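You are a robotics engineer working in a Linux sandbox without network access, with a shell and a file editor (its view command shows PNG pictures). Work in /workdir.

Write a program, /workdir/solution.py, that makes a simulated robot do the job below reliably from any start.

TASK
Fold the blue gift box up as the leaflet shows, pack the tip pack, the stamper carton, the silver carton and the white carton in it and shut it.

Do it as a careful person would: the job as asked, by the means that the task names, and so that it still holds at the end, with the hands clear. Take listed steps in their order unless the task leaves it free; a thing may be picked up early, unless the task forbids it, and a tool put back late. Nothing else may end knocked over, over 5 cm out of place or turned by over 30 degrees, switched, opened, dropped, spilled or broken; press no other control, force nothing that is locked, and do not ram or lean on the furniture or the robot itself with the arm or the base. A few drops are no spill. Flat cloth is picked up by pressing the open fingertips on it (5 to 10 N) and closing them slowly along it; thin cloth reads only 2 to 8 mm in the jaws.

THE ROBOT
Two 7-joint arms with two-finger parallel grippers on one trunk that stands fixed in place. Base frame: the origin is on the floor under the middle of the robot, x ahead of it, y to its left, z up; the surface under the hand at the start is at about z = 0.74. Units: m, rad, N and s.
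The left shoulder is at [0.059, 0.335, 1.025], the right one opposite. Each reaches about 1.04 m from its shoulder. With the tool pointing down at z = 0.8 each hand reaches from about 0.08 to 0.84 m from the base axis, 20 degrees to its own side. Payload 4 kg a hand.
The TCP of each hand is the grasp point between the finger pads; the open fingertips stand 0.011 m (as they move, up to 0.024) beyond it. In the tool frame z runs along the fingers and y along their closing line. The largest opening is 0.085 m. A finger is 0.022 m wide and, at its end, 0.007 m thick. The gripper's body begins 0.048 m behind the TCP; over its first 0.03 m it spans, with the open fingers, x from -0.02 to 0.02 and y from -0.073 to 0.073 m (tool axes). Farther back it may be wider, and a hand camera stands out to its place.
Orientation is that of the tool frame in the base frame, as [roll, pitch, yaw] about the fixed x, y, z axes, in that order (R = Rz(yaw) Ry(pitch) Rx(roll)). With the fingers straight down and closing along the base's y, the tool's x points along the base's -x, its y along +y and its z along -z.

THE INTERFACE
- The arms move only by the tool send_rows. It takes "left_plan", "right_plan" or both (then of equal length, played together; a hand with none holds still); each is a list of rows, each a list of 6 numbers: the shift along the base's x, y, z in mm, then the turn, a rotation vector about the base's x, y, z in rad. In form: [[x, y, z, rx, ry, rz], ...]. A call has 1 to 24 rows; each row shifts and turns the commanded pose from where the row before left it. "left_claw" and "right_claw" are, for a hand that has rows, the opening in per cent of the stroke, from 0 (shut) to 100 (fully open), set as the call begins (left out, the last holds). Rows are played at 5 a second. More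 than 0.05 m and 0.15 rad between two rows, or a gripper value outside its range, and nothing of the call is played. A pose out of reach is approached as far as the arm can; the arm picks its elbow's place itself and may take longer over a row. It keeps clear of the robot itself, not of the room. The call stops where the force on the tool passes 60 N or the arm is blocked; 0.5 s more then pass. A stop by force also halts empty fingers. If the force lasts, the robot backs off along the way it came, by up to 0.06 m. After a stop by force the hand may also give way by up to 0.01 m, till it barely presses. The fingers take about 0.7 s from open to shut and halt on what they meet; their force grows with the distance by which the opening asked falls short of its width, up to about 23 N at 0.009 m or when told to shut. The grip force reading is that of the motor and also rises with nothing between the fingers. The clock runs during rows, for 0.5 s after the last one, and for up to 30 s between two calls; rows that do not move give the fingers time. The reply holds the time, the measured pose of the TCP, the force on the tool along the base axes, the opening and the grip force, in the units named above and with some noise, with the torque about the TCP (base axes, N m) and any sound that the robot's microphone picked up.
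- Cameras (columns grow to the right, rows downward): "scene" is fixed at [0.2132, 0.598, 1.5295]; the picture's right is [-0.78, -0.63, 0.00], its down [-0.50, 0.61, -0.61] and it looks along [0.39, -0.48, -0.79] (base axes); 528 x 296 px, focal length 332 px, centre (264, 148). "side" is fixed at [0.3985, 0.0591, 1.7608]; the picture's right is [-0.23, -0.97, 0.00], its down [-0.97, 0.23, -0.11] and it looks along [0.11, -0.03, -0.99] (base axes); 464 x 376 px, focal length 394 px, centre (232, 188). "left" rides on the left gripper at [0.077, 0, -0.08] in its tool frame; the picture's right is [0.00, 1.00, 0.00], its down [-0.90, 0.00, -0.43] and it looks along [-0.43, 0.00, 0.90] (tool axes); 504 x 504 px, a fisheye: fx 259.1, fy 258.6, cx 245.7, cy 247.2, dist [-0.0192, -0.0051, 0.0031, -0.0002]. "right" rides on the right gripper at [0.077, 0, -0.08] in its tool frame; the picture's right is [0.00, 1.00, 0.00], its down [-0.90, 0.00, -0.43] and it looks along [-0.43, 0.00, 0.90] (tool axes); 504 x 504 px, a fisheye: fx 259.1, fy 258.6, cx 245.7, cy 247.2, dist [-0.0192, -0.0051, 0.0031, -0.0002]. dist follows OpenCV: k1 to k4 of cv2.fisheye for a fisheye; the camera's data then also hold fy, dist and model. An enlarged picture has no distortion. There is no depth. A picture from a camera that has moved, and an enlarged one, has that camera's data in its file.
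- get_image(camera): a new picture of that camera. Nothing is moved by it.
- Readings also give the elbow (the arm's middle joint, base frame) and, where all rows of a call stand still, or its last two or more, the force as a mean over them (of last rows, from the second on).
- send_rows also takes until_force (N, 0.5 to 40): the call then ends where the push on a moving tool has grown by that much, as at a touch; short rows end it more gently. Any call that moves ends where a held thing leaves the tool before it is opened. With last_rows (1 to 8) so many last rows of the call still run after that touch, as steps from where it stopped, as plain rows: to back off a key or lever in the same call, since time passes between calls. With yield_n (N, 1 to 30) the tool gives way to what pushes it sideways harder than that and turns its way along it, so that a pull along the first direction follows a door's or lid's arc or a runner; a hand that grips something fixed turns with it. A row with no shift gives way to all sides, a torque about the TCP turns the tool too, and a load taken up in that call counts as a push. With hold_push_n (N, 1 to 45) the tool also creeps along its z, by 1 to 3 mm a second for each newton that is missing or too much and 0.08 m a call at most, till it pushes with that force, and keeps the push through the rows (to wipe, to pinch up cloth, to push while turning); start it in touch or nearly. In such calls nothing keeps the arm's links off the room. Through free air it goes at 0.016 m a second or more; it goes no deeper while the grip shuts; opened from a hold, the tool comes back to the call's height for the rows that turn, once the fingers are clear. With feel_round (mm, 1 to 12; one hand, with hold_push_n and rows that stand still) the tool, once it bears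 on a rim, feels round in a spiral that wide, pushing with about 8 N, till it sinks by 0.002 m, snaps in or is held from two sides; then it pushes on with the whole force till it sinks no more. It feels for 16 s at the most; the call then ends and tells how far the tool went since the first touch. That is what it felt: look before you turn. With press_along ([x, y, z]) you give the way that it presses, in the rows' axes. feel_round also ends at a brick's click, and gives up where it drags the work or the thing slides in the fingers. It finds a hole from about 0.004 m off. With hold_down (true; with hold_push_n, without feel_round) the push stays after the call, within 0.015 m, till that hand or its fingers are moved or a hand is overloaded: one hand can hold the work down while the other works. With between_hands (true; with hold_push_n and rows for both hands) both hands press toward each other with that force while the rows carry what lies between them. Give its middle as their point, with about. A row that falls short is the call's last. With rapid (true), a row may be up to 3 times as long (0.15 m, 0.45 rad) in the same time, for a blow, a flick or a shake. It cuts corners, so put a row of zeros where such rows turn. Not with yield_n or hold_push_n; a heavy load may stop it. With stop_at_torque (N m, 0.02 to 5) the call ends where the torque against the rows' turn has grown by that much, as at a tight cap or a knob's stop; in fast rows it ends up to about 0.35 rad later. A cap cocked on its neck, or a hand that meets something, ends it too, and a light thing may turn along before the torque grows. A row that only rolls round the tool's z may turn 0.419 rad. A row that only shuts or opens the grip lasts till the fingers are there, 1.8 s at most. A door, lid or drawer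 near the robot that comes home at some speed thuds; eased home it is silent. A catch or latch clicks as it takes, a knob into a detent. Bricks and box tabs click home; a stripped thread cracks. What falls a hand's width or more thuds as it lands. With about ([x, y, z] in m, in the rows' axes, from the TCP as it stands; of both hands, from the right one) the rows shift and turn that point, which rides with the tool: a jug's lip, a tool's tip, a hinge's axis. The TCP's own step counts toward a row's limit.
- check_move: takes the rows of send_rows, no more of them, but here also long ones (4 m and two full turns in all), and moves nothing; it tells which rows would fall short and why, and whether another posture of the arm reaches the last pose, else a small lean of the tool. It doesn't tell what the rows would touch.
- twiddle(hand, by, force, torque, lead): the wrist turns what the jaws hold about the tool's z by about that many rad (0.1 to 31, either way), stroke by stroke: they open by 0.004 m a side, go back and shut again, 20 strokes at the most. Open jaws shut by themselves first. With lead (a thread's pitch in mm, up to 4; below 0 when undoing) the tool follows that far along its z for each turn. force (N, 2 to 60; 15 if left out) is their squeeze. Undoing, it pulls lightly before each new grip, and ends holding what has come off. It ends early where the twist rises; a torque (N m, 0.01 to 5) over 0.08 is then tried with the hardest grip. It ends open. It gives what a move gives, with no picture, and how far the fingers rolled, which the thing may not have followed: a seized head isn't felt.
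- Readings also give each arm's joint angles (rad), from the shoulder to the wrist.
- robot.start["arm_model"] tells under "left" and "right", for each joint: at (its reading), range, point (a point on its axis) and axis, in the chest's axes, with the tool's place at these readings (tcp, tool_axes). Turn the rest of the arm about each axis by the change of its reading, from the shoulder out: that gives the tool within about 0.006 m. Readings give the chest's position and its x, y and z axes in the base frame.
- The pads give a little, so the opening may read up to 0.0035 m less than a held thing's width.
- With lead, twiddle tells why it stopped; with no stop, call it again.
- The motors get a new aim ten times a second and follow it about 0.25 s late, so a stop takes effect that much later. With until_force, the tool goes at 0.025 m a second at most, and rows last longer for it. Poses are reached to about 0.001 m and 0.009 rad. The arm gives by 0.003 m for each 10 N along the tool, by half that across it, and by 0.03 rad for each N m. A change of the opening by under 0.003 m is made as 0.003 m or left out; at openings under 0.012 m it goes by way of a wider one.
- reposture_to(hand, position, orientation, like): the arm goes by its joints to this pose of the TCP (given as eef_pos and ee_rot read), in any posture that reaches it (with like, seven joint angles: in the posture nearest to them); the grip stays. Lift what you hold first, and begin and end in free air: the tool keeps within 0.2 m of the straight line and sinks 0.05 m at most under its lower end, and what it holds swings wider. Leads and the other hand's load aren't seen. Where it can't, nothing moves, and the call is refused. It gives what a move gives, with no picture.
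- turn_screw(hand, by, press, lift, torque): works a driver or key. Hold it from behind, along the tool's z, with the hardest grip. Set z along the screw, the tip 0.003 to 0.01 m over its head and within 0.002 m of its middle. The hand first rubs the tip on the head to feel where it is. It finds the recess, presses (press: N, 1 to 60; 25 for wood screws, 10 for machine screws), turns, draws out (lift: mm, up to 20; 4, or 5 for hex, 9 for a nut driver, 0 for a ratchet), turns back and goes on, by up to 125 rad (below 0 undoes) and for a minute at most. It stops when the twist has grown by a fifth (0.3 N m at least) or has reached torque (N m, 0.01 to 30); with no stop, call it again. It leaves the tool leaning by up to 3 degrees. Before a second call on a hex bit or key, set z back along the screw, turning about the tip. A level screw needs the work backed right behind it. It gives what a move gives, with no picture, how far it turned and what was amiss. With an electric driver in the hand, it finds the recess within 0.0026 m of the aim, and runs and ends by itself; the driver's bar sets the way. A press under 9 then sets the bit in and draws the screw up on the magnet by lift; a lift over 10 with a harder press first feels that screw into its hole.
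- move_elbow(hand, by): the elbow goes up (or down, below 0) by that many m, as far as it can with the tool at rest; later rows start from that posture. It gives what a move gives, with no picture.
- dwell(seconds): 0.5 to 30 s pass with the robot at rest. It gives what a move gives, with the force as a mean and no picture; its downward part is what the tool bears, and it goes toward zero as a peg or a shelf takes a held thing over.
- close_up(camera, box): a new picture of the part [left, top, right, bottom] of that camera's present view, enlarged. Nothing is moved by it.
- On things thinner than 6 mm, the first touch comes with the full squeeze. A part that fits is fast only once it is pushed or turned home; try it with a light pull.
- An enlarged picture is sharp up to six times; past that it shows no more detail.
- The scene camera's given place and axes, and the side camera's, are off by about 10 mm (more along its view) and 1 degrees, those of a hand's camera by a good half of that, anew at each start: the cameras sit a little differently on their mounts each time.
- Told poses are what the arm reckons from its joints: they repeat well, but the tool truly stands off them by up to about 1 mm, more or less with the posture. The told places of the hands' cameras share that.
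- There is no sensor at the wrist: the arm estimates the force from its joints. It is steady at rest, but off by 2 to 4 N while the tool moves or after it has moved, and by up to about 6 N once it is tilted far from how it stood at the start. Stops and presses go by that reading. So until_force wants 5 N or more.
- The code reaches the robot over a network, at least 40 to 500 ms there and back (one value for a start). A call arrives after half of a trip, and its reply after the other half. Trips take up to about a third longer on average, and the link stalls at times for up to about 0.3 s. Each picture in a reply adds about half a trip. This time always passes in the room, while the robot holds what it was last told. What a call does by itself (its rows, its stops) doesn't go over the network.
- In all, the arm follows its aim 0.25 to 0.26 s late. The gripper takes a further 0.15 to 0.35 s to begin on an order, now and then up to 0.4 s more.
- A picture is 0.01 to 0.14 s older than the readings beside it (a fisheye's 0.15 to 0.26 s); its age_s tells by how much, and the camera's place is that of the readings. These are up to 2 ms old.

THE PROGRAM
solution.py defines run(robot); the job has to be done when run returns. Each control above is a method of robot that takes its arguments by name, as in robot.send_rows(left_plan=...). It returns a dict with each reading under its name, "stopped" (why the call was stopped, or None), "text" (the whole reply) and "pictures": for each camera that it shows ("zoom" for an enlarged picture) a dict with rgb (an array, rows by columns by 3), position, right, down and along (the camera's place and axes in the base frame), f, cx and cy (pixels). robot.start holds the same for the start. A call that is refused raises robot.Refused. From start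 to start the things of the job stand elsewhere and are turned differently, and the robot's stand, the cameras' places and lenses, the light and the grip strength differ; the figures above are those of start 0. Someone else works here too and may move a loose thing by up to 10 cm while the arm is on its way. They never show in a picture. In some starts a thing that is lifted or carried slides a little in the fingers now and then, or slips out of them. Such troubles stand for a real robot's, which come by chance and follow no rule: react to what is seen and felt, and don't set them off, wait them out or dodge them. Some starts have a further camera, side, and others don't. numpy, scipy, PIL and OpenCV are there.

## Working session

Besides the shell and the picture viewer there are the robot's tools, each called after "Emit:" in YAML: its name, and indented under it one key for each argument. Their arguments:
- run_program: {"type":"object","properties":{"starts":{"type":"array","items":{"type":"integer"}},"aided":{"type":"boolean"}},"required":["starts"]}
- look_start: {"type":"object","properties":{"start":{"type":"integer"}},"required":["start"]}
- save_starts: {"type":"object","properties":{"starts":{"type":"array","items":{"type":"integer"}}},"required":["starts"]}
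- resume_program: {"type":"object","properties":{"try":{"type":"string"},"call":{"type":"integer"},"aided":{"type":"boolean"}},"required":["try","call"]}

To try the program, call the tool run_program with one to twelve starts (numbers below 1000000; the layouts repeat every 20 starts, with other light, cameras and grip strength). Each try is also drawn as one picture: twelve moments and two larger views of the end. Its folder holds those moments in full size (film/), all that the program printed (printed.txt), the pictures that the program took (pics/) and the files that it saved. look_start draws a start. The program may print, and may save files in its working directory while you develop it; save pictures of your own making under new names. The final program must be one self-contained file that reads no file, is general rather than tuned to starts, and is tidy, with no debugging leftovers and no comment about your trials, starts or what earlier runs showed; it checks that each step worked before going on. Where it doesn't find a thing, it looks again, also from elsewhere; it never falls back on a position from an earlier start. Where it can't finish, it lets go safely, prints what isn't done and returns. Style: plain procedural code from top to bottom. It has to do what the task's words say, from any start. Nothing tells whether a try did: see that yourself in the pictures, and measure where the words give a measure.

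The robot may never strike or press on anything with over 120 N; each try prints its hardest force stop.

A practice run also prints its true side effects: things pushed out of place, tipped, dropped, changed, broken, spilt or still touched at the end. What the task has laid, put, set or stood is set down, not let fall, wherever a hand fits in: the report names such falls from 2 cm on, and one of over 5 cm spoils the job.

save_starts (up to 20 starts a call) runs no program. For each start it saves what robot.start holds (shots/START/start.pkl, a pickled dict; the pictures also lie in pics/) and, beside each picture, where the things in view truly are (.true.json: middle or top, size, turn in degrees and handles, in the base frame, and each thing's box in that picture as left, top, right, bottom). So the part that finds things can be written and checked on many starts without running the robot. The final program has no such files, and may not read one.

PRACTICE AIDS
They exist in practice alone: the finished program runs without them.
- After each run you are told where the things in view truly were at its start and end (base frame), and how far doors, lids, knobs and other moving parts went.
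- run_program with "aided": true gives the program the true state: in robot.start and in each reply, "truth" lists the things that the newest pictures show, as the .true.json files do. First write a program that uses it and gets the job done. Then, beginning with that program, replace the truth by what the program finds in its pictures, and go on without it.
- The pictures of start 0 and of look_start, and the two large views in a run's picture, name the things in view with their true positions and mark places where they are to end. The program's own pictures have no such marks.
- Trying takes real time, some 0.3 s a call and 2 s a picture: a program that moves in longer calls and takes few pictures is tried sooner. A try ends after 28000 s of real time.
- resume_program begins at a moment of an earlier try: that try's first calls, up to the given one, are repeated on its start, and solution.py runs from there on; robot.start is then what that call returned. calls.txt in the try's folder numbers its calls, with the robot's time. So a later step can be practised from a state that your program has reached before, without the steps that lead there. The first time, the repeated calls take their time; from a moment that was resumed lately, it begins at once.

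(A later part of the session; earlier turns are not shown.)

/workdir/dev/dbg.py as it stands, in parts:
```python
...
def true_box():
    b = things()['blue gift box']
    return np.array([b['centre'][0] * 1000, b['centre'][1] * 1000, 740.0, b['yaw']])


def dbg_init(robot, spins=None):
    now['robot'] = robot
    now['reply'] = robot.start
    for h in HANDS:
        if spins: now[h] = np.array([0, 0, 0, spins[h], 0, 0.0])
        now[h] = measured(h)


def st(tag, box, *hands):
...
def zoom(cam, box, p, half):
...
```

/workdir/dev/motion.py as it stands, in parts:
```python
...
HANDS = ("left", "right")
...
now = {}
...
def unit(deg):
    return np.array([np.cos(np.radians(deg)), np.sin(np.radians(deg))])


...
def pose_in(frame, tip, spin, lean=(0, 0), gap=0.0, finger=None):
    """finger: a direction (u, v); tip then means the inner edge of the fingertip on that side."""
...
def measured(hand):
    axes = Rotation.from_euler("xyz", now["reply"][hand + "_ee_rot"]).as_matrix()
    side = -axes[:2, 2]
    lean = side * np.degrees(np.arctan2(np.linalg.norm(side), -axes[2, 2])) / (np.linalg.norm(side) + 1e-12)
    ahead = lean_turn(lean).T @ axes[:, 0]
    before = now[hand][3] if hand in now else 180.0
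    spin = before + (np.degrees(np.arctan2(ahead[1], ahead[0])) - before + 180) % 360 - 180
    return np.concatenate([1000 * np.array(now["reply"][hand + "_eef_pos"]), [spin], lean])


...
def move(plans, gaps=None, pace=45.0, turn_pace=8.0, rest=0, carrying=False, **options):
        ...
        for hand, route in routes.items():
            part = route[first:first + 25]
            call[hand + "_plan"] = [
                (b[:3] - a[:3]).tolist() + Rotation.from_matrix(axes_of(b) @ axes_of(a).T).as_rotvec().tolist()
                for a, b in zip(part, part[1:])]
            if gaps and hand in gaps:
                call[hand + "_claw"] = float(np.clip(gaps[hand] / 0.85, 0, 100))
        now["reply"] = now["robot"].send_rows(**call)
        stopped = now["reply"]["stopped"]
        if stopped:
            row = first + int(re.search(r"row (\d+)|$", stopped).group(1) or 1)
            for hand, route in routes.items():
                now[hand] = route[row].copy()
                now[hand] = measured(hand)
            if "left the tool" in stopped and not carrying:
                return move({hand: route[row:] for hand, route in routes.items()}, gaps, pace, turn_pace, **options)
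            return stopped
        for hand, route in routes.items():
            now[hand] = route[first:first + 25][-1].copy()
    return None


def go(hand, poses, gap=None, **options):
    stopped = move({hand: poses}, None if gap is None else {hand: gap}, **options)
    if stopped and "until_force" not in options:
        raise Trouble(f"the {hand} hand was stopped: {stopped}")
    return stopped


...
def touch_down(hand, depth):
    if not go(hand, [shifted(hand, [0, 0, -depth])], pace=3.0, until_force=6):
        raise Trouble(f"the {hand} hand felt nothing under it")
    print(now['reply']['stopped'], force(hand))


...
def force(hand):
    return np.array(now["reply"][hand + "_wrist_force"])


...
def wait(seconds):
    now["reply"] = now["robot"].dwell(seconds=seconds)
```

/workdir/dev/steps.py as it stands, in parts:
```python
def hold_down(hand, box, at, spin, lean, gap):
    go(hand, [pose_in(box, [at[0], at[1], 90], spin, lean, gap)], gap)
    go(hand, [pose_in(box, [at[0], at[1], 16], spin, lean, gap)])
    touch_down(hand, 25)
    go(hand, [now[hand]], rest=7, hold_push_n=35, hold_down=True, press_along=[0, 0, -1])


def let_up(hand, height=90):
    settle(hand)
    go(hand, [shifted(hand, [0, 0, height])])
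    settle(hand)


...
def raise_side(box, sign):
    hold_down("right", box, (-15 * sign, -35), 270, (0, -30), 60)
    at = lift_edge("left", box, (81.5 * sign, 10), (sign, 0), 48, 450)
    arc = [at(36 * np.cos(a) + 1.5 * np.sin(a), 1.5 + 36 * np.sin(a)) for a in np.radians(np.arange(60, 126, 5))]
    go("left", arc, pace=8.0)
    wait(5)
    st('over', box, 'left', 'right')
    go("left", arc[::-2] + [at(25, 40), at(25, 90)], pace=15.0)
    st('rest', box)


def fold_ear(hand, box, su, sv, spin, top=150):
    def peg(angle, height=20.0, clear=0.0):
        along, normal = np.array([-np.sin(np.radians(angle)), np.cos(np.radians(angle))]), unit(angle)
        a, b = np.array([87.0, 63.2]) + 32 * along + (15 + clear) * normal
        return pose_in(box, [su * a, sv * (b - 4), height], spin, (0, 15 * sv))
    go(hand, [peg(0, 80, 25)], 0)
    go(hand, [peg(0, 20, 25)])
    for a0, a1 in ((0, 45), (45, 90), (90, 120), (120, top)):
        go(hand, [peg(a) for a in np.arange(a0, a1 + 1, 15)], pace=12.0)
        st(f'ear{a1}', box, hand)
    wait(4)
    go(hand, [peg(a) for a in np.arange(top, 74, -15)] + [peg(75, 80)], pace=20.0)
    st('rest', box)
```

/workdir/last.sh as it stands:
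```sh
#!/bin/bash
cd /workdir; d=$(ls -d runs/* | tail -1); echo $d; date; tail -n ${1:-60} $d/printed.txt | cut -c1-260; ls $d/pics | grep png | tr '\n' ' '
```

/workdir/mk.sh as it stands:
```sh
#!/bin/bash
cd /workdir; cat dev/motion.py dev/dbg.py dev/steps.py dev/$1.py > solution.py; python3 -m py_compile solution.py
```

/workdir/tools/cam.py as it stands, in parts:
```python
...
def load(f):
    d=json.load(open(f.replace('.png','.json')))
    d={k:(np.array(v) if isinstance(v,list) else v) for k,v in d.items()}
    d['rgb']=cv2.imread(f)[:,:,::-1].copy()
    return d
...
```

```bash
cd /workdir && ./last.sh
```

```text
runs/016_start1
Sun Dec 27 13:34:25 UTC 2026
stopped in row 5 (right hand): the force on the tool changed by as much as was asked; the commanded pose now lies on the row's line, as far along as the tool got [-1.  -0.2  0.7]
stopped in row 5 (left hand): the force on the tool changed by as much as was asked; the commanded pose now lies on the row's line, as far along as the tool got [ 1.4 -0.8 -0.6]
24s edge l:[-85.3  10.9   2.1] e[-9.   0.8  0.2] F[-12.2   0.7   6. ] g85.8 |  box[0. 0. 1.] 0 t0
27s up l:[-68.3  11.8  36.8] e[-7.8  1.8  0.1] F[-7.5  3.1  6. ] g85.8 | LS=47 box[2. 1. 1.] 0 t0
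35s over l:[-20.3  10.5  33.9] e[-0.6  0.5  0.7] F[-0.3 -0.9  2.9] g85.1 r:[ 16.3 -33.    8. ] e[ 2.4  1.6 -1.7] F[-2.8 -4.5 34.3] g64.0 | LS=119 box[2. 1. 1.] 0 t0
37s rest | LS=68 box[2. 1. 1.] 0 t0
stopped in row 6 (right hand): the force on the tool changed by as much as was asked; the commanded pose now lies on the row's line, as far along as the tool got [-0.7 -0.6 -1.1]
stopped in row 6 (left hand): the force on the tool changed by as much as was asked; the commanded pose now lies on the row's line, as far along as the tool got [ 0.1 -0.7  1.9]
56s edge l:[87.1 12.2  5. ] e[10.9  2.2  3.9] F[20.1  0.7  1.1] g85.8 | LS=68 RS=3 box[1. 3. 1.] 1 t0
59s up l:[67.2 11.9 40.8] e[6.7 1.9 4.9] F[11.7  1.5  7.7] g85.8 | LS=68 RS=54 box[1. 3. 1.] 1 t0
67s over l:[19.1  9.8 33.6] e[-0.5 -0.2  0.4] F[ 3.7 -0.3  3. ] g85.1 r:[-15.2 -32.6   8.1] e[-1.3  2.8 -1.7] F[-4.6 -6.3 35.5] g63.7 | LS=68 RS=126 box[1. 3. 1.] 0 t0
70s rest | LS=68 RS=73 box[1. 4. 1.] 0 t0
77s ear45 l:[78.3 94.9 20.2] e[3.3 2.3 0.2] F[ 9.9  2.3 -1.3] g0.0 | LS=68 RS=108 rbe=20 FW=2 BW=-5 box[1. 4. 3.] 0 t1
79s ear90 l:[65.7 92.2 24.1] e[10.2 17.4  4.3] F[17.9 17.3  3.2] g0.0 | LS=67 RS=120 rfe=-3 rbe=21 FW=2 WT=2 BW=-11 box[-3.  4.  5.] 2 t3
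81s ear120 l:[65.1 79.2 29. ] e[12.7 22.4  9.2] F[19.2 23.9  9.1] g0.0 | LS=43 RS=124 lfe=2 rfe=-4 rbe=20 FW=3 WT=2 BW=-11 box[-4.  2.  5.] 2 t3
83s ear150 l:[59.6 42.9 23.6] e[1.7 3.7 3.7] F[5.2 2.  6.4] g0.0 | LS=54 RS=138 lfe=1 rfe=-6 rbe=-6 WT=1 box[-4.  2.  1.] 2 t0
89s rest | LS=54 RS=81 lfe=1 rfe=-1 rbe=2 WT=1 box[-4.  3.  1.] 2 t0
95s ear45 l:[-75.8  93.   19.8] e[-0.5  0.5 -0.2] F[0.2 0.7 0.4] g0.0 | LS=89 RS=81 lfe=1 rfe=-1 lbe=49 WT=1 box[-4.  3.  1.] 2 t0
97s ear90 l:[-56.3  75.1  19.2] e[-1.   0.9 -0.8] F[ 2.   0.  -0.4] g0.0 | LS=78 RS=81 lfe=1 rfe=-1 lbe=92 WT=1 box[-4.  3.  1.] 2 t0
98s ear120 l:[-53.2  56.7  19.6] e[-1.1  0.5 -0.4] F[2.8 0.4 0.6] g0.0 | LS=72 RS=81 lfe=1 rfe=-1 lbe=120 WT=1 box[-4.  3.  1.] 2 t0
99s ear150 l:[-59.   39.7  19.5] e[-0.7  0.7 -0.5] F[2.4 1.8 0.3] g0.0 | LS=66 RS=81 lfe=1 rfe=-1 lbe=142 WT=1 box[-4.  3.  1.] 2 t0
106s rest | LS=65 RS=81 lfe=1 rfe=-1 lbe=82 WT=1 box[-3.  4.  1.] 2 t0
stopped in row 5 (left hand): the force on the tool changed by as much as was asked; the commanded pose now lies on the row's line, as far along as the tool got [ 1.8 -0.7  2.2]
123s ear45 r:[ -38.8 -146.2   55.4] e[-113.7  -53.7   35.4] F[-1.3 -1.5 -0.9] g0.0 | LS=65 RS=81 lfe=1 rfe=-1 lbe=82 rbe=2 WT=1 box[-3.  4.  1.] 2 t0
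125s ear90 r:[ -59.1 -127.6   55.2] e[-114.   -53.3   35.2] F[-0.2 -0.8  0.1] g0.0 | LS=65 RS=81 lfe=1 rfe=-1 lbe=82 rbe=2 WT=1 box[-3.  4.  1.] 2 t0
126s ear120 r:[ -61.9 -109.7   55.3] e[-113.6  -53.4   35.3] F[ 0.9 -1.4 -0.6] g0.0 | LS=65 RS=81 lfe=1 rfe=-1 lbe=82 rbe=2 WT=1 box[-3.  4.  1.] 2 t0
127s ear150 r:[-55.8 -92.9  55.4] e[-113.7  -53.8   35.4] F[-0.9 -0.7 -0.2] g0.0 | LS=65 RS=81 lfe=1 rfe=-1 lbe=82 rbe=2 WT=1 box[-3.  4.  1.] 2 t0
134s rest | LS=65 RS=81 lfe=1 rfe=-1 lbe=82 rbe=2 box[-3.  4.  1.] 2 t0
140s ear45 r:[-187.7 -146.2   55.3] e[-112.5  -53.7   35.3] F[-1.1  1.1  1.1] g0.0 | LS=65 RS=81 lfe=1 rfe=-1 lbe=82 rbe=2 WT=1 box[-3.  4.  1.] 2 t0
141s ear90 r:[-168.1 -128.1   54.9] e[-113.   -53.9   34.9] F[-0.8  0.   0.4] g0.0 | LS=65 RS=81 lfe=1 rfe=-1 lbe=82 rbe=2 WT=1 box[-3.  4.  1.] 2 t0
142s ear120 r:[-164.9 -109.7   55.5] e[-113.   -53.4   35.5] F[-0.8  0.2 -0.3] g0.0 | LS=65 RS=81 lfe=1 rfe=-1 lbe=82 rbe=2 WT=1 box[-3.  4.  1.] 2 t0
144s ear150 r:[-171.5  -93.1   55.5] e[-113.4  -54.1   35.5] F[-0.5  0.2 -0.1] g0.0 | LS=65 RS=81 lfe=1 rfe=-1 lbe=82 rbe=2 WT=1 box[-3.  4.  1.] 2 t0
151s rest | LS=65 RS=81 lfe=1 rfe=-1 lbe=82 rbe=2 WT=1 box[-3.  4.  1.] 2 t0
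[508.2 207.5 769.1 442.9   3.2  19.8] [433.7  93.8 843.2 263.   -1.8 -14.9]
000_left.png 000_right.png 000_scene.png 000_side.png 004_side.png 005_zoom.png 044_scene.png 045_zoom.png 067_zoom.png 077_zoom.png 098_zoom.png 
```

```bash
cd /workdir && sed -n 55,85p runs/016_start1/calls.txt | cut -c1-300
```

```text
55 111.9 s send_rows
56 113.3 s send_rows
57 115.2 s send_rows
58 117.6 s send_rows
59 117.9 s close_up
60 120.1 s send_rows
61 121.4 s send_rows
62 123.4 s send_rows
63 124.8 s send_rows
64 126.0 s send_rows
65 127.3 s send_rows
66 132.1 s dwell
67 134.3 s send_rows
68 136.2 s send_rows
69 137.6 s send_rows
70 139.5 s send_rows
71 140.9 s send_rows
72 142.2 s send_rows
73 144.0 s send_rows
74 148.8 s dwell
75 151.0 s send_rows
76 151.3 s close_up
```

View /workdir/runs/016_start1/film.png

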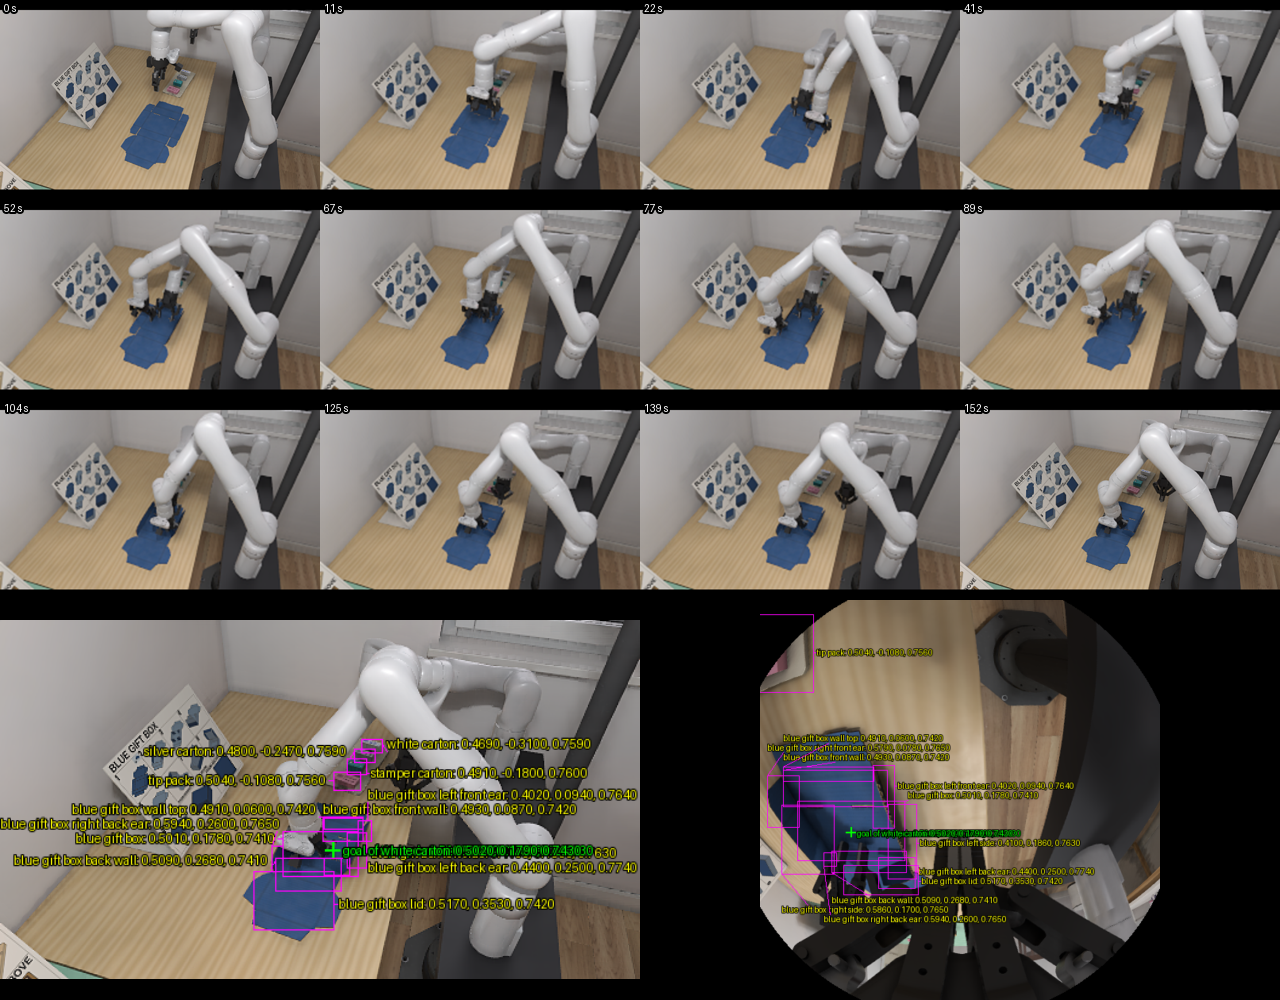

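```bash
cd /workdir && cat > dev/e5.py <<'E'


def run(robot):
    dbg_init(robot, {'left': 443, 'right': 263})
    box = np.array([504, 174, 740, -7.0])
    print(now['right'], robot.start['text'])
    go('right', [pose_in(box, [127, -91, 80], 270, (0, -15))], 0)
    print(now['right'], now['reply']['text'], now['reply'].keys())
E
./mk.sh e5
```

```text
(no output)
```

Emit:
resume_program:
  try: "016_start1"
  call: 58
  aided: true

```text
start 1: the program ran to its end; ended at 120 s after 1 calls; force stops 0; side effects: gift box is still touched; picture: runs/017_start1/film.png
truly, at the start (base frame, m): blue gift box middle [0.504, 0.174, 0.741], turned -7.0 degrees; tip pack middle [0.504, -0.108, 0.756], turned 167.0 degrees; blue gift box inside top [0.504, 0.176, 0.743], turned -7.0 degrees; stamper carton middle [0.491, -0.18, 0.76], turned 170.0 degrees; silver carton middle [0.48, -0.247, 0.759], turned 168.0 degrees; white carton middle [0.469, -0.31, 0.759], turned 169.0 degrees; blue gift box back wall middle [0.514, 0.264, 0.741], turned to -0.0 degrees (shut 90.0, open 0.0); blue gift box left side middle [0.399, 0.186, 0.741], turned to -0.0 degrees (shut 90.0, open 0.0); blue gift box left back ear middle [0.409, 0.276, 0.741], turned to 0.0 degrees (shut 90.0, open 0.0); blue gift box right side middle [0.609, 0.162, 0.741], turned to -0.0 degrees (shut 90.0, open 0.0); blue gift box right back ear middle [0.619, 0.251, 0.741], turned to 0.0 degrees (shut 90.0, open 0.0); blue gift box front wall middle [0.493, 0.084, 0.741], turned to -0.0 degrees (shut 90.0, open 0.0); blue gift box lid middle [0.524, 0.349, 0.741], turned to -0.0 degrees (shut 90.0, open 0.0); blue gift box wall top middle [0.49, 0.057, 0.741], turned to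 -0.0 degrees (shut 90.0, open 0.0); blue gift box left front ear middle [0.388, 0.094, 0.741], turned to -0.0 degrees (shut 90.0, open 0.0); blue gift box left lid wing middle [0.43, 0.363, 0.741], turned to 0.0 degrees (shut 90.0, open 0.0)
truly, at the end (base frame, m): blue gift box middle [0.501, 0.178, 0.741], turned -5.0 degrees; tip pack middle [0.504, -0.108, 0.756], turned 167.0 degrees; blue gift box inside top [0.501, 0.179, 0.743], turned -5.0 degrees; stamper carton middle [0.491, -0.18, 0.76], turned 170.0 degrees; silver carton middle [0.48, -0.247, 0.759], turned 168.0 degrees; white carton middle [0.469, -0.31, 0.759], turned 169.0 degrees; blue gift box back wall middle [0.509, 0.268, 0.741], turned to 0.2 degrees (shut 90.0, open 0.0); blue gift box left back ear middle [0.439, 0.25, 0.774], turned to 82.4 degrees (shut 90.0, open 0.0); blue gift box right side middle [0.586, 0.17, 0.765], turned to 80.8 degrees (shut 90.0, open 0.0); blue gift box right back ear middle [0.593, 0.26, 0.765], turned to 1.5 degrees (shut 90.0, open 0.0); blue gift box left side middle [0.409, 0.186, 0.763], turned to 64.9 degrees (shut 90.0, open 0.0); blue gift box front wall middle [0.493, 0.087, 0.742], turned to 0.7 degrees (shut 90.0, open 0.0); blue gift box inner wall middle [0.488, 0.033, 0.743], turned to -0.0 degrees (shut 90.0, open 0.0); blue gift box wall top middle [0.49, 0.06, 0.742], turned to 1.3 degrees (shut 90.0, open 0.0); blue gift box right front ear middle [0.578, 0.078, 0.765], turned to -1.1 degrees (shut 90.0, open 0.0); blue gift box lid middle [0.516, 0.353, 0.742], turned to -0.0 degrees (shut 90.0, open 0.0)
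truly, parts that move: blue gift box back wall turns from 90 (shut) to 0 (open) degrees: -0 at the start, -11.3 to 0.2 on the way, 0.2 at the end; blue gift box left side turns from 90 (shut) to 0 (open) degrees: -0 at the start, -0 to 118.6 on the way, 64.9 at the end; blue gift box left back ear turns from 90 (shut) to 0 (open) degrees: 0 at the start, 0 to 142.5 on the way, 82.4 at the end; blue gift box right side turns from 90 (shut) to 0 (open) degrees: -0 at the start, -0 to 137.7 on the way, 80.8 at the end; blue gift box right back ear turns from 90 (shut) to 0 (open) degrees: 0 at the start, -6.8 to 21 on the way, 1.5 at the end; blue gift box front wall turns from 90 (shut) to 0 (open) degrees: -0 at the start, -0 to 3 on the way, 0.7 at the end; blue gift box lid turns from 90 (shut) to 0 (open) degrees: -0 at the start, -0 to -0 on the way, -0 at the end; blue gift box wall top turns from 90 (shut) to 0 (open) degrees: -0 at the start, -0 to 1.9 on the way, 1.3 at the end
   18.9 883.5 263.1  -1.7 -15. ] time_s: 117.6
left_eef_pos: [0.5089, 0.2073, 0.7677]
left_ee_rot: [-3.133, 0.345, 1.445]
left_wrist_force: [-5.4, -0.2, 34.3]
left_mean force: [-3.53, -0.27, 29.24]
left_still pressing with: 35
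left_wrist_torque: [0.34, 0.24, 0.05]
left_finger_gap: 0.0318
left_grasp_force: 9.2
left_joint angles: [0.089, 0.78, 0.077, 1.794, -0.632, 0.716, -0.963]
left_elbow: [0.356, 0.309, 1.3229]
right_eef_pos: [0.485, 0.0189, 0.8835]
right_ee_rot: [3.14, 0.264, -1.691]
right_wrist_force: [-0.8, 0.3, -0.5]
right_mean force: [-0.72, 0.3, -0.54]
right_wrist_torque: [-0.18, -0.21, 0.04]
right_finger_gap: 0.0605
right_grasp_force: 0.1
right_joint angles: [-0.068, 1.337, -1.724, 1.562, 1.353, 1.459, 3.063]
right_elbow: [0.466, -0.371, 1.129]
left joints allow a turn about the tool's z of: [5.585, -2.443]
chest position: [-0.0006, -0.0004, 1.0247]
chest axes: [[1.0, 0.0, 0.0007], [0.0, 1.0, 0.0002], [-0.0007, -0.0002, 1.0]]
[618.2  62.  843.2 263.   -1.8 -14.9] time_s: 119.6
left_eef_pos: [0.5089, 0.2073, 0.7678]
left_ee_rot: [-3.134, 0.345, 1.445]
left_wrist_force: [-5.5, -0.3, 34.3]
left_still pressing with: 35
left_wrist_torque: [0.35, 0.23, 0.04]
left_finger_gap: 0.0315
left_grasp_force: 8.5
left_joint angles: [0.089, 0.78, 0.077, 1.794, -0.632, 0.714, -0.963]
left_elbow: [0.3561, 0.309, 1.3239]
right_eef_pos: [0.4986, 0.0223, 0.8788]
right_ee_rot: [3.138, 0.26, -1.691]
right_wrist_force: [0.5, -0.9, -1.0]
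right_wrist_torque: [0.01, 0.06, 0.03]
right_finger_gap: 0.0
right_grasp_force: 21.3
right_joint angles: [0.035, 1.592, -2.07, 1.517, 1.641, 1.808, 3.065]
right_elbow: [0.4811, -0.3301, 1.022]
right hand out of reach, approached as far as the arm can: row 1 (row 1: joint 7 at its end (1 is at the shoulder); short by 0.021 m and 0.0 rad)
right joints allow a turn about the tool's z of: [6.109, 0.0]
chest position: [-0.0006, -0.0004, 1.0247]
chest axes: [[1.0, 0.0, 0.0007], [0.0, 1.0, 0.0002], [-0.0007, -0.0002, 1.0]] dict_keys(['stopped', 'text', 'time_s', 'left_eef_pos', 'left_ee_rot', 'left_wrist_force', 'left_still pressing with', 'left_wrist_torque', 'left_finger_gap', 'left_grasp_force', 'left_joint angles', 'left_elbow', 'right_eef_pos', 'right_ee_rot', 'right_wrist_force', 'right_wrist_torque', 'right_finger_gap', 'right_grasp_force', 'right_joint angles', 'right_elbow', 'right hand out of reach, approached as far as the arm can', "right joints allow a turn about the tool's z of", 'chest position', 'chest axes', 'truth', 'pictures'])
```

```bash
cd /workdir && cat > dev/kin.py <<'E'
import pickle, numpy as np, sys
from scipy.spatial.transform import Rotation
exec(open('/workdir/dev/motion.py').read())
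np.set_printoptions(precision=3,suppress=True,linewidth=200)
START=pickle.load(open('/workdir/shots/1/start.pkl','rb'))
def chain(h,q,start=START):
    m=start['arm_model'][h]; R=np.eye(3); t=np.zeros(3); pts=[];axs=[]
    for j,a in zip(m['joints'],q):
        p=R@np.array(j['point'])+t; ax=R@np.array(j['axis']); ax/=np.linalg.norm(ax)
        pts.append(p);axs.append(ax)
        D=Rotation.from_rotvec(ax*(a-j['at'])).as_matrix()
        R=D@R; t=D@(t-p)+p
    c=np.array(start['chest position'])
    return R@np.array(m['tcp'])+t+c, R@np.array(m['tool_axes']).T, np.array(pts)+c, np.array(axs)
if __name__=='__main__':
    print(START['arm_model'])
    print(chain('right',[-0.068, 1.337, -1.724, 1.562, 1.353, 1.459, 3.063]))
    for s in range(0,20):
        d=pickle.load(open(f'/workdir/shots/{s}/start.pkl','rb'))
        print(s,d['left_eef_pos'],d['left_joint angles'],d['right_eef_pos'],d['right_joint angles'],d['chest position'],np.array(d['left_ee_rot']),np.array(d['right_ee_rot']))
E
python3 dev/kin.py
```

```text
{'left': {'at': [-0.09268, 0.41783, -0.54454, 1.40447, 0.21502, 1.37689, 2.68763], 'range': [[-3.05433, 3.05433], [-2.19911, 2.19911], [-3.05433, 3.05433], [0.03491, 2.53073], [-3.05433, 3.05433], [-2.04204, 2.04204], [-3.05433, 3.05433]], 'point': [[0.06, 0.33, -0.1284], [0.0595, 0.3354, 0.0], [0.1439, 0.3496, 0.1923], [0.2264, 0.3518, 0.3859], [0.4077, 0.2562, 0.3474], [0.5011, 0.2104, 0.3272], [0.5012, 0.21, 0.1597]], 'axis': [[0.0, 0.0, -1.0], [-0.0926, 0.9957, 0.0], [0.4041, 0.0376, 0.914], [0.3922, 0.8955, -0.2102], [0.8819, -0.431, -0.1911], [0.439, 0.8985, -0.0008], [0.0012, -0.0014, -1.0]], 'slides': [False, False, False, False, False, False, False], 'tcp': [0.5014, 0.2098, 0.0177], 'tool_axes': [[-1.0, 0.0005, -0.0012], [0.0005, 1.0, -0.0014], [0.0012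, -0.0014, -1.0]]}, 'right': {'at': [-0.20019, 0.28588, -0.79692, 1.49871, 0.2049, 1.44234, 2.53928], 'range': [[-3.05433, 3.05433], [-2.19911, 2.19911], [-3.05433, 3.05433], [0.03491, 2.53073], [-3.05433, 3.05433], [-2.04204, 2.04204], [-3.05433, 3.05433]], 'point': [[0.06, -0.33, -0.1284], [0.0589, -0.3353, 0.0], [0.1158, -0.3533, 0.2018], [0.1706, -0.3599, 0.405], [0.3375, -0.2375, 0.3797], [0.424, -0.1778, 0.3662], [0.4239, -0.1776, 0.1987]], 'axis': [[0.0, 0.0, 1.0], [0.1988, 0.98, 0.0], [-0.2764, 0.0561, -0.9594], [-0.5335, 0.8214, 0.2017], [-0.8172, -0.5621, 0.1275], [-0.5668, 0.8239, 0.0], [-0.0005, -0.0003, 1.0]], 'slides': [False, False, False, False, False, False, False], 'tcp': [0.424, -0.1776, 0.0567], 'tool_axes': [[-1.0, -0.0002, -0.0005], [-0.0002, 1.0, 0.0003], [0.0005, 0.0003, -1.0]]}}Traceback (most recent call last):
  File "/workdir/dev/kin.py", line 17, in <module>
    print(chain('right',[-0.068, 1.337, -1.724, 1.562, 1.353, 1.459, 3.063]))
          ~~~~~^^^^^^^^^^^^^^^^^^^^^^^^^^^^^^^^^^^^^^^^^^^^^^^^^^^^^^^^^^^^^
  File "/workdir/dev/kin.py", line 8, in chain
    for j,a in zip(m['joints'],q):
                   ~^^^^^^^^^^
KeyError: 'joints'
```

```bash
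cd /workdir && python3 - <<'E'
s=open('dev/kin.py').read()
s=s.replace("""    for j,a in zip(m['joints'],q):
        p=R@np.array(j['point'])+t; ax=R@np.array(j['axis']); ax/=np.linalg.norm(ax)""","""    for k,a in enumerate(q):
        p=R@np.array(m['point'][k])+t; ax=R@np.array(m['axis'][k]); ax/=np.linalg.norm(ax)""").replace("a-j['at']","a-m['at'][k]").replace("    print(START['arm_model'])\n","")
open('dev/kin.py','w').write(s)
E
python3 dev/kin.py
```

```text
(array([0.486, 0.019, 0.883]), array([[-0.116, -0.993,  0.028],
       [-0.959,  0.119,  0.259],
       [-0.26 ,  0.003, -0.966]]), array([[ 0.06 , -0.33 ,  0.897],
       [ 0.06 , -0.335,  1.025],
       [ 0.263, -0.356,  1.074],
       [ 0.466, -0.37 ,  1.129],
       [ 0.473, -0.165,  1.166],
       [ 0.477, -0.061,  1.182],
       [ 0.482, -0.017,  1.02 ]]), array([[ 0.   ,  0.   ,  1.   ],
       [ 0.068,  0.998,  0.   ],
       [-0.971,  0.066, -0.232],
       [-0.239, -0.137,  0.961],
       [-0.04 , -0.988, -0.15 ],
       [-0.999,  0.043, -0.017],
       [-0.028, -0.259,  0.966]]))
0 [0.4957, 0.2235, 0.9867] [-0.169, 0.456, -0.613, 1.559, 0.278, 1.215, 2.649] [0.4762, -0.2624, 1.0446] [-0.627, 0.62, -1.367, 1.504, 0.607, 1.506, 2.4] [-0.0, 0.0001, 1.0248] [ 3.138  0.002 -3.14 ] [3.142 0.002 3.141]
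1 [0.5015, 0.2097, 1.0426] [-0.093, 0.417, -0.545, 1.405, 0.215, 1.377, 2.688] [0.4239, -0.1775, 1.0814] [-0.201, 0.286, -0.798, 1.499, 0.204, 1.442, 2.539] [0.0001, 0.0001, 1.025] [-3.14   0.002 -3.141] [-3.141  0.     3.141]
2 [0.4419, 0.1271, 1.0697] [-0.024, 0.384, -0.756, 1.414, 0.26, 1.443, 2.416] [0.5046, -0.2985, 1.0583] [-0.59, 0.545, -1.121, 1.396, 0.489, 1.496, 2.635] [0.0, 0.0, 1.0251] [-3.138  0.     3.142] [ 3.141  0.002 -3.141]
3 [0.5047, 0.2018, 0.9757] [-0.209, 0.543, -0.775, 1.529, 0.393, 1.23, 2.515] [0.5171, -0.2796, 0.9786] [-0.476, 0.6, -0.969, 1.529, 0.508, 1.281, 2.585] [-0.0001, -0.0001, 1.0249] [-3.142  0.002  3.142] [-3.141  0.    -3.142]
4 [0.5347, 0.0968, 1.0011] [0.19, 0.609, -0.49, 1.229, 0.278, 1.37, 2.482] [0.504, -0.2846, 1.0497] [-0.562, 0.559, -1.129, 1.412, 0.503, 1.48, 2.592] [-0.0, -0.0001, 1.0247] [-3.141  0.     3.141] [-3.141  0.002  3.141]
5 [0.3764, 0.004, 1.0374] [0.89, 0.358, 0.133, 1.447, -0.047, 1.34, 2.388] [0.3936, -0.4766, 1.0728] [0.251, 0.148, 0.787, 1.651, -0.106, 1.386, -2.59] [-0.0001, 0.0001, 1.0248] [-3.14   0.     3.141] [3.142 0.    3.141]
6 [0.4267, 0.1714, 1.0577] [-0.035, 0.272, -0.579, 1.552, 0.15, 1.363, 2.581] [0.4841, -0.2474, 1.0177] [-0.456, 0.497, -1.002, 1.541, 0.428, 1.335, 2.55] [-0.0001, 0.0, 1.0247] [-3.142  0.    -3.141] [-3.142  0.002  3.141]
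7 [0.5242, 0.144, 1.0309] [-0.028, 0.572, -0.733, 1.269, 0.375, 1.435, 2.468] [0.4813, -0.2507, 1.0602] [-0.564, 0.581, -1.292, 1.443, 0.555, 1.527, 2.44] [0.0001, -0.0, 1.0247] [ 3.142  0.    -3.14 ] [ 3.14   0.    -3.138]
8 [0.5254, 0.1382, 1.0179] [0.04, 0.562, -0.616, 1.29, 0.319, 1.388, 2.503] [0.499, -0.2153, 1.061] [-0.333, 0.513, -0.986, 1.36, 0.424, 1.489, 2.515] [0.0001, 0.0001, 1.0248] [3.139 0.    3.14 ] [ 3.142  0.    -3.141]
9 [0.4358, 0.1458, 1.0654] [0.086, 0.304, -0.506, 1.475, 0.148, 1.4, 2.543] [0.451, -0.3021, 1.041] [-0.67, 0.375, -1.03, 1.607, 0.325, 1.347, 2.74] [-0.0, 0.0, 1.0249] [-3.141  0.    -3.14 ] [ 3.138 -0.002 -3.141]
10 [0.5165, 0.1686, 1.0361] [-0.106, 0.541, -0.768, 1.318, 0.372, 1.428, 2.499] [0.4147, -0.1984, 1.0738] [-0.52, 0.389, -1.246, 1.562, 0.37, 1.457, 2.398] [0.0001, -0.0001, 1.0248] [ 3.14   0.002 -3.14 ] [ 3.14  0.   -3.14]
11 [0.4381, 0.1403, 1.083] [0.099, 0.309, -0.51, 1.412, 0.15, 1.459, 2.534] [0.4866, -0.2424, 0.9982] [-0.435, 0.524, -0.99, 1.573, 0.45, 1.29, 2.52] [0.0001, 0.0001, 1.0248] [ 3.141  0.    -3.139] [-3.142  0.002  3.141]
12 [0.4535, 0.0746, 1.0501] [0.382, 0.41, -0.297, 1.346, 0.119, 1.405, 2.466] [0.4526, -0.3021, 1.0331] [-0.806, 0.674, -1.536, 1.62, 0.675, 1.511, 2.372] [0.0, 0.0, 1.0247] [ 3.14  -0.002 -3.14 ] [3.142 0.    3.14 ]
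13 [0.4316, 0.1585, 1.0745] [-0.003, 0.29, -0.588, 1.477, 0.161, 1.422, 2.553] [0.505, -0.1994, 1.0258] [-0.258, 0.538, -0.901, 1.412, 0.419, 1.393, 2.494] [-0.0, 0.0002, 1.0247] [ 3.141  0.    -3.141] [ 3.142 -0.002 -3.14 ]
14 [0.4452, 0.1143, 1.0377] [0.021, 0.422, -0.733, 1.464, 0.281, 1.363, 2.374] [0.5472, -0.319, 1.0021] [0.569, 0.565, 0.927, 1.429, -0.454, 1.367, -2.768] [0.0, 0.0001, 1.0249] [-3.14  -0.002 -3.141] [-3.142  0.002 -3.14 ]
15 [0.4934, 0.228, 1.0396] [-0.468, 0.613, -1.227, 1.44, 0.574, 1.485, 2.395] [0.496, -0.2237, 1.0662] [-0.368, 0.503, -1.004, 1.365, 0.415, 1.492, 2.529] [0.0001, -0.0, 1.0249] [3.141 0.    3.141] [3.136 0.002 3.135]
16 [0.5098, 0.1885, 1.0334] [-0.211, 0.541, -0.871, 1.368, 0.41, 1.419, 2.491] [0.4329, -0.1541, 1.0564] [-0.105, 0.34, -0.757, 1.51, 0.234, 1.386, 2.47] [0.0, 0.0001, 1.0248] [-3.141  0.    -3.14 ] [ 3.141 -0.001  3.138]
17 [0.4901, 0.2352, 1.018] [-0.23, 0.415, -0.656, 1.517, 0.26, 1.297, 2.686] [0.4845, -0.2469, 1.0148] [-0.417, 0.476, -0.93, 1.545, 0.391, 1.316, 2.581] [-0.0002, 0.0, 1.0249] [3.141 0.    3.141] [-3.141  0.     3.14 ]
18 [0.448, 0.1024, 1.0542] [0.244, 0.377, -0.422, 1.4, 0.154, 1.4, 2.473] [0.4419, -0.316, 1.045] [-0.728, 0.342, -1.035, 1.627, 0.3, 1.346, 2.793] [-0.0, -0.0, 1.0248] [-3.142 -0.002 -3.14 ] [3.142 0.    3.141]
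19 [0.5257, 0.1361, 1.0077] [0.101, 0.548, -0.501, 1.311, 0.26, 1.347, 2.545] [0.4783, -0.4063, 1.0164] [0.438, 0.38, 0.883, 1.613, -0.304, 1.292, -2.648] [-0.0002, 0.0, 1.0248] [ 3.14  -0.002  3.14 ] [-3.141  0.002 -3.141]
```

```bash
cd /workdir && python3 - <<'E'
s=open('dev/motion.py').read()
s=s.replace('''    before = now[hand][3] if hand in now else 180.0
''','''    roll = np.degrees(now["reply"][hand + "_joint angles"][6])
    forearm = np.subtract(now["reply"][hand + "_eef_pos"], now["reply"][hand + "_elbow"]) - 0.31 * axes[:, 2]
    before = np.degrees(np.arctan2(forearm[1], forearm[0])) + (roll if hand == "right" else -roll)
''')
s=s.replace('''        stopped = now["reply"]["stopped"]
''','''        stopped = now["reply"]["stopped"] or next((line for line in now["reply"]["text"].splitlines() if "out of reach" in line), None)
''')
s=s.replace('''                now[hand] = route[row].copy()
                now[hand] = measured(hand)
''','''                now[hand] = measured(hand)
                if "until_force" in options:
                    way = route[-1, :3] - route[0, :3]
                    now[hand] = route[0] + (route[-1] - route[0]) * ((now[hand] - route[0])[:3] @ way) / (way @ way + 1e-9)
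''')
s=s.replace("    print(now['reply']['stopped'], force(hand))\n","")
s+='''

def raise_elbow(hand):
    now["reply"] = now["robot"].move_elbow(hand=hand, by=0.3)
'''
open('dev/motion.py','w').write(s)
s=open('dev/dbg.py').read()
s=s.replace("        if spins: now[h] = np.array([0, 0, 0, spins[h], 0, 0.0])\n","").replace("def dbg_init(robot, spins=None)","def dbg_init(robot)")
s+='''

def jt(*hands):
    for h in hands or HANDS:
        print('   ', h, ' '.join(f'{a:.2f}' for a in now['reply'][h + '_joint angles']), np.array(now['reply'][h + '_elbow']) * 1000)
'''
open('dev/dbg.py','w').write(s)
s=open('dev/steps.py').read()
s=s.replace('270, (0, -30)','-90, (0, -30)').replace('48, 450','48, 90').replace('np.arange(60, 126, 5)','np.arange(60, 131, 5)')
a=s.index('def fold_ear')
s=s[:a]+'''def fold_ear(hand, box, su, sv, top=150):
    def peg(angle, clear=0.0, height=None):
        along, normal = np.array([-np.sin(np.radians(angle)), np.cos(np.radians(angle))]), unit(angle)
        a, b = np.array([np.interp(angle, [0, 90, 150], [83, 84, 88]), 63.2]) + 33 * along + (14 + clear) * normal
        height = height or np.interp(angle, [40, 90], [9, 20])
        return pose_in(box, [su * a, sv * (b - 3), height], 0, (3 * su, 12 * sv))
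    go(hand, [peg(0, 32, 80)], 0)
    go(hand, [peg(0, 32)])
    for a0, a1 in ((0, 15), (15, 45), (45, 90), (90, top)):
        go(hand, [peg(a) for a in np.arange(a0, a1 + 1, 15)], pace=12.0)
        st(f'ear{a1}', box, hand)
    wait(4)
    go(hand, [peg(a) for a in np.arange(top, 59, -15)] + [peg(60, 0, 80)], pace=20.0)
    st('rest', box)
'''
open('dev/steps.py','w').write(s)
E
cat > dev/e4.py <<'E'


def run(robot):
    dbg_init(robot)
    box = true_box()
    move({'left': [pose_in(box, [-60, 120, 200], 90)], 'right': [pose_in(box, [0, -120, 200], -90, (0, -30))]})
    jt()
    for h in HANDS: raise_elbow(h)
    jt(); print(now['reply']['time_s'])
    zoom('side', box, [0, 0, 0], 130)
    raise_side(box, -1)
    go('left', [pose_in(box, [0, 80, 120], 90)])
    let_up('right', 40)
    raise_side(box, 1)
    jt()
    go('left', [pose_in(box, [60, 100, 100], 0, (0, 12))])
    zoom('scene', box, [0, 40, 20], 130)
    for su in (1, -1):
        fold_ear('left', box, su, 1)
    zoom('scene', box, [0, 40, 20], 130)
    let_up('right')
    move({'right': [pose_in(box, [0, -150, 120], 0, (0, -12))], 'left': [pose_in(box, [0, 25, 100], 90, (0, 20))]})
    hold_down('left', box, (0, 25), 90, (0, 20), 30)
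    zoom('scene', box, [0, -40, 20], 130)
    for su in (1, -1):
        fold_ear('right', box, su, -1)
    jt()
    zoom('scene', box, [0, -40, 20], 130)
E
./mk.sh e4
```

```text
(no output)
```

Emit:
run_program:
  starts: [1]
  aided: true

```text
start 1: the program ran to its end; ended at 158 s after 78 calls; force stops 0; side effects: gift box is still touched; picture: runs/018_start1/film.png
truly, at the start (base frame, m): blue gift box middle [0.504, 0.174, 0.741], turned -7.0 degrees; tip pack middle [0.504, -0.108, 0.756], turned 167.0 degrees; blue gift box inside top [0.504, 0.176, 0.743], turned -7.0 degrees; stamper carton middle [0.491, -0.18, 0.76], turned 170.0 degrees; silver carton middle [0.48, -0.247, 0.759], turned 168.0 degrees; white carton middle [0.469, -0.31, 0.759], turned 169.0 degrees; blue gift box back wall middle [0.514, 0.264, 0.741], turned to -0.0 degrees (shut 90.0, open 0.0); blue gift box left side middle [0.399, 0.186, 0.741], turned to -0.0 degrees (shut 90.0, open 0.0); blue gift box left back ear middle [0.409, 0.276, 0.741], turned to 0.0 degrees (shut 90.0, open 0.0); blue gift box right side middle [0.609, 0.162, 0.741], turned to -0.0 degrees (shut 90.0, open 0.0); blue gift box right back ear middle [0.619, 0.251, 0.741], turned to 0.0 degrees (shut 90.0, open 0.0); blue gift box front wall middle [0.493, 0.084, 0.741], turned to -0.0 degrees (shut 90.0, open 0.0); blue gift box lid middle [0.524, 0.349, 0.741], turned to -0.0 degrees (shut 90.0, open 0.0); blue gift box wall top middle [0.49, 0.057, 0.741], turned to -0.0 degrees (shut 90.0, open 0.0); blue gift box left front ear middle [0.388, 0.094, 0.741], turned to -0.0 degrees (shut 90.0, open 0.0); blue gift box left lid wing middle [0.43, 0.363, 0.741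], turned to 0.0 degrees (shut 90.0, open 0.0)
truly, at the end (base frame, m): blue gift box middle [0.509, 0.179, 0.741], turned -7.0 degrees; tip pack middle [0.504, -0.108, 0.756], turned 167.0 degrees; blue gift box inside top [0.509, 0.18, 0.743], turned -7.0 degrees; stamper carton middle [0.491, -0.18, 0.76], turned 170.0 degrees; silver carton middle [0.48, -0.247, 0.759], turned 168.0 degrees; white carton middle [0.469, -0.31, 0.759], turned 169.0 degrees; blue gift box back wall middle [0.52, 0.269, 0.741], turned to 0.2 degrees (shut 90.0, open 0.0); blue gift box left back ear middle [0.449, 0.249, 0.775], turned to 92.5 degrees (shut 90.0, open 0.0); blue gift box left front ear middle [0.436, 0.122, 0.776], turned to 86.2 degrees (shut 90.0, open 0.0); blue gift box right back ear middle [0.58, 0.234, 0.773], turned to 89.1 degrees (shut 90.0, open 0.0); blue gift box left side middle [0.418, 0.19, 0.763], turned to 64.6 degrees (shut 90.0, open 0.0); blue gift box right side middle [0.598, 0.168, 0.764], turned to 70.9 degrees (shut 90.0, open 0.0); blue gift box right front ear middle [0.562, 0.105, 0.774], turned to 83.3 degrees (shut 90.0, open 0.0); blue gift box front wall middle [0.498, 0.089, 0.742], turned to 0.1 degrees (shut 90.0, open 0.0); blue gift box wall top middle [0.494, 0.061, 0.742], turned to -0.0 degrees (shut 90.0, open 0.0); blue gift box inner wall middle [0.491, 0.035, 0.742], turned to -0.0 degrees (shut 90.0, open 0.0)
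truly, parts that move: blue gift box back wall turns from 90 (shut) to 0 (open) degrees: -0 at the start, -0 to 0.2 on the way, 0.2 at the end; blue gift box left side turns from 90 (shut) to 0 (open) degrees: -0 at the start, -0 to 122.2 on the way, 64.6 at the end; blue gift box left back ear turns from 90 (shut) to 0 (open) degrees: 0 at the start, 0 to 159.2 on the way, 92.5 at the end; blue gift box right side turns from 90 (shut) to 0 (open) degrees: -0 at the start, -0 to 131.5 on the way, 70.9 at the end; blue gift box right back ear turns from 90 (shut) to 0 (open) degrees: 0 at the start, 0 to 153.9 on the way, 89.1 at the end; blue gift box front wall turns from 90 (shut) to 0 (open) degrees: -0 at the start, -0 to 0.1 on the way, 0.1 at the end; blue gift box lid turns from 90 (shut) to 0 (open) degrees: -0 at the start, -0 to -0 on the way, -0 at the end; blue gift box wall top turns from 90 (shut) to 0 (open) degrees: -0 at the start, -0 to -0 on the way, -0 at the end
1 RS=76 box[2. 4. 1.] 0 t0
    left 0.46 0.77 0.30 1.42 -0.25 1.04 -1.54 [ 327.1  205.1 1324.8]
    right 0.54 0.91 -0.16 1.62 -0.85 0.36 -1.53 [ 348.1 -163.  1283. ]
82s ear15 l:[88.7 95.4  8. ] e[ 0.5 -0.3 -1. ] F[ 4.5 -1.5  0.4] g0.0 | LS=71 RS=86 rbe=20 box[2. 5. 1.] 0 t0
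83s ear45 l:[70.4 93.4  7.7] e[ 0.3 -0.1 -2.4] F[ 3.6  0.6 -0.4] g0.0 | LS=71 RS=87 rbe=57 box[2. 5. 1.] 0 t0
84s ear90 l:[50.9 73.9 18. ] e[-0.1 -0.3 -2. ] F[3.2 1.4 0.4] g0.0 | LS=71 RS=80 rbe=101 box[2. 5. 1.] 0 t0
86s ear150 l:[59.6 38.5 18. ] e[ 0.3 -0.2 -2. ] F[ 1.2  0.7 -1.2] g0.0 | LS=71 RS=72 rbe=154 box[2. 5. 1.] 0 t0
94s rest | LS=71 RS=72 rbe=89 box[2. 5. 1.] 0 t0
99s ear15 l:[-88.   95.2   7.7] e[ 0.2 -0.5 -1.3] F[1.7 1.3 2.7] g0.0 | LS=85 RS=72 lbe=9 box[3. 5. 1.] 0 t0
100s ear45 l:[-70.5  93.8   7.3] e[-0.3  0.4 -2.8] F[0.6 0.3 0.3] g0.0 | LS=86 RS=72 lbe=48 box[3. 5. 1.] 0 t0
101s ear90 l:[-50.2  74.4  18.5] e[ 0.9  0.1 -1.5] F[ 1.6  1.  -0.5] g0.0 | LS=77 RS=72 lbe=102 rbe=89 box[3. 5. 1.] 0 t0
103s ear150 l:[-59.3  39.2  18.5] e[ 0.2  0.5 -1.5] F[3.2 1.1 1.2] g0.0 | LS=65 RS=72 lbe=159 rbe=89 box[3. 5. 1.] 0 t0
110s rest | LS=64 RS=72 lbe=93 rbe=89 box[3. 5. 1.] 0 t0
129s ear15 r:[ 89.5 -95.3   9.2] e[1.2 0.4 0.2] F[ 2.2 -0.6 -2.1] g0.0 | LS=64 RS=84 rfe=15 lbe=92 rbe=89 box[3. 5. 1.] 0 t0
131s ear45 r:[ 71.2 -93.7   9.8] e[ 1.  -0.2 -0.3] F[ 0.  -2.6 -1.4] g0.0 | LS=64 RS=83 rfe=43 lbe=92 rbe=89 box[3. 5. 1.] 0 t0
133s ear90 r:[ 51.9 -74.4  19.9] e[ 0.8 -0.1 -0.1] F[-1.  -1.1 -1.8] g0.0 | LS=64 RS=80 rfe=83 lbe=92 rbe=89 box[3. 5. 1.] 0 t0
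135s ear150 r:[ 60.  -37.8  20. ] e[0.5 0.9 0. ] F[-1.1 -1.1 -1.2] g0.0 | LS=64 RS=72 rfe=145 lbe=92 rbe=89 box[3. 5. 1.] 0 t0
142s rest | LS=64 RS=71 rfe=83 lbe=92 rbe=89 box[3. 5. 1.] 0 t0
146s ear15 r:[-87.4 -95.4   8.4] e[ 0.8  0.2 -0.6] F[-0.8 -1.9 -1.6] g0.0 | LS=81 RS=71 lfe=11 rfe=83 lbe=92 rbe=89 box[4. 6. 1.] 0 t0
148s ear45 r:[-68.9 -93.8   9.2] e[ 1.2 -0.3 -0.9] F[-1.5 -0.2 -0.3] g0.0 | LS=82 RS=71 lfe=37 rfe=83 lbe=92 rbe=89 box[4. 6. 1.] 0 t0
149s ear90 r:[-50.2 -74.5  19.8] e[ 0.8 -0.3 -0.2] F[-0.9 -0.2 -1.1] g0.0 | LS=76 RS=71 lfe=82 rfe=83 lbe=92 rbe=89 box[4. 6. 1.] 0 t0
151s ear150 r:[-58.4 -38.9  19.8] e[ 1.  -0.3 -0.2] F[ 1.4 -0.   0.3] g0.0 | LS=66 RS=71 lfe=150 rfe=83 lbe=92 rbe=89 box[4. 6. 1.] 0 t0
158s rest | LS=65 RS=71 lfe=86 rfe=83 lbe=92 rbe=89 box[4. 6. 1.] 0 t0
    left 0.07 0.78 0.05 1.80 -0.63 0.70 -0.95 [ 356.   316.1 1324. ]
    right 0.76 0.68 -0.05 1.62 -0.09 0.65 -0.85 [ 253.1 -151.9 1353.1]
```

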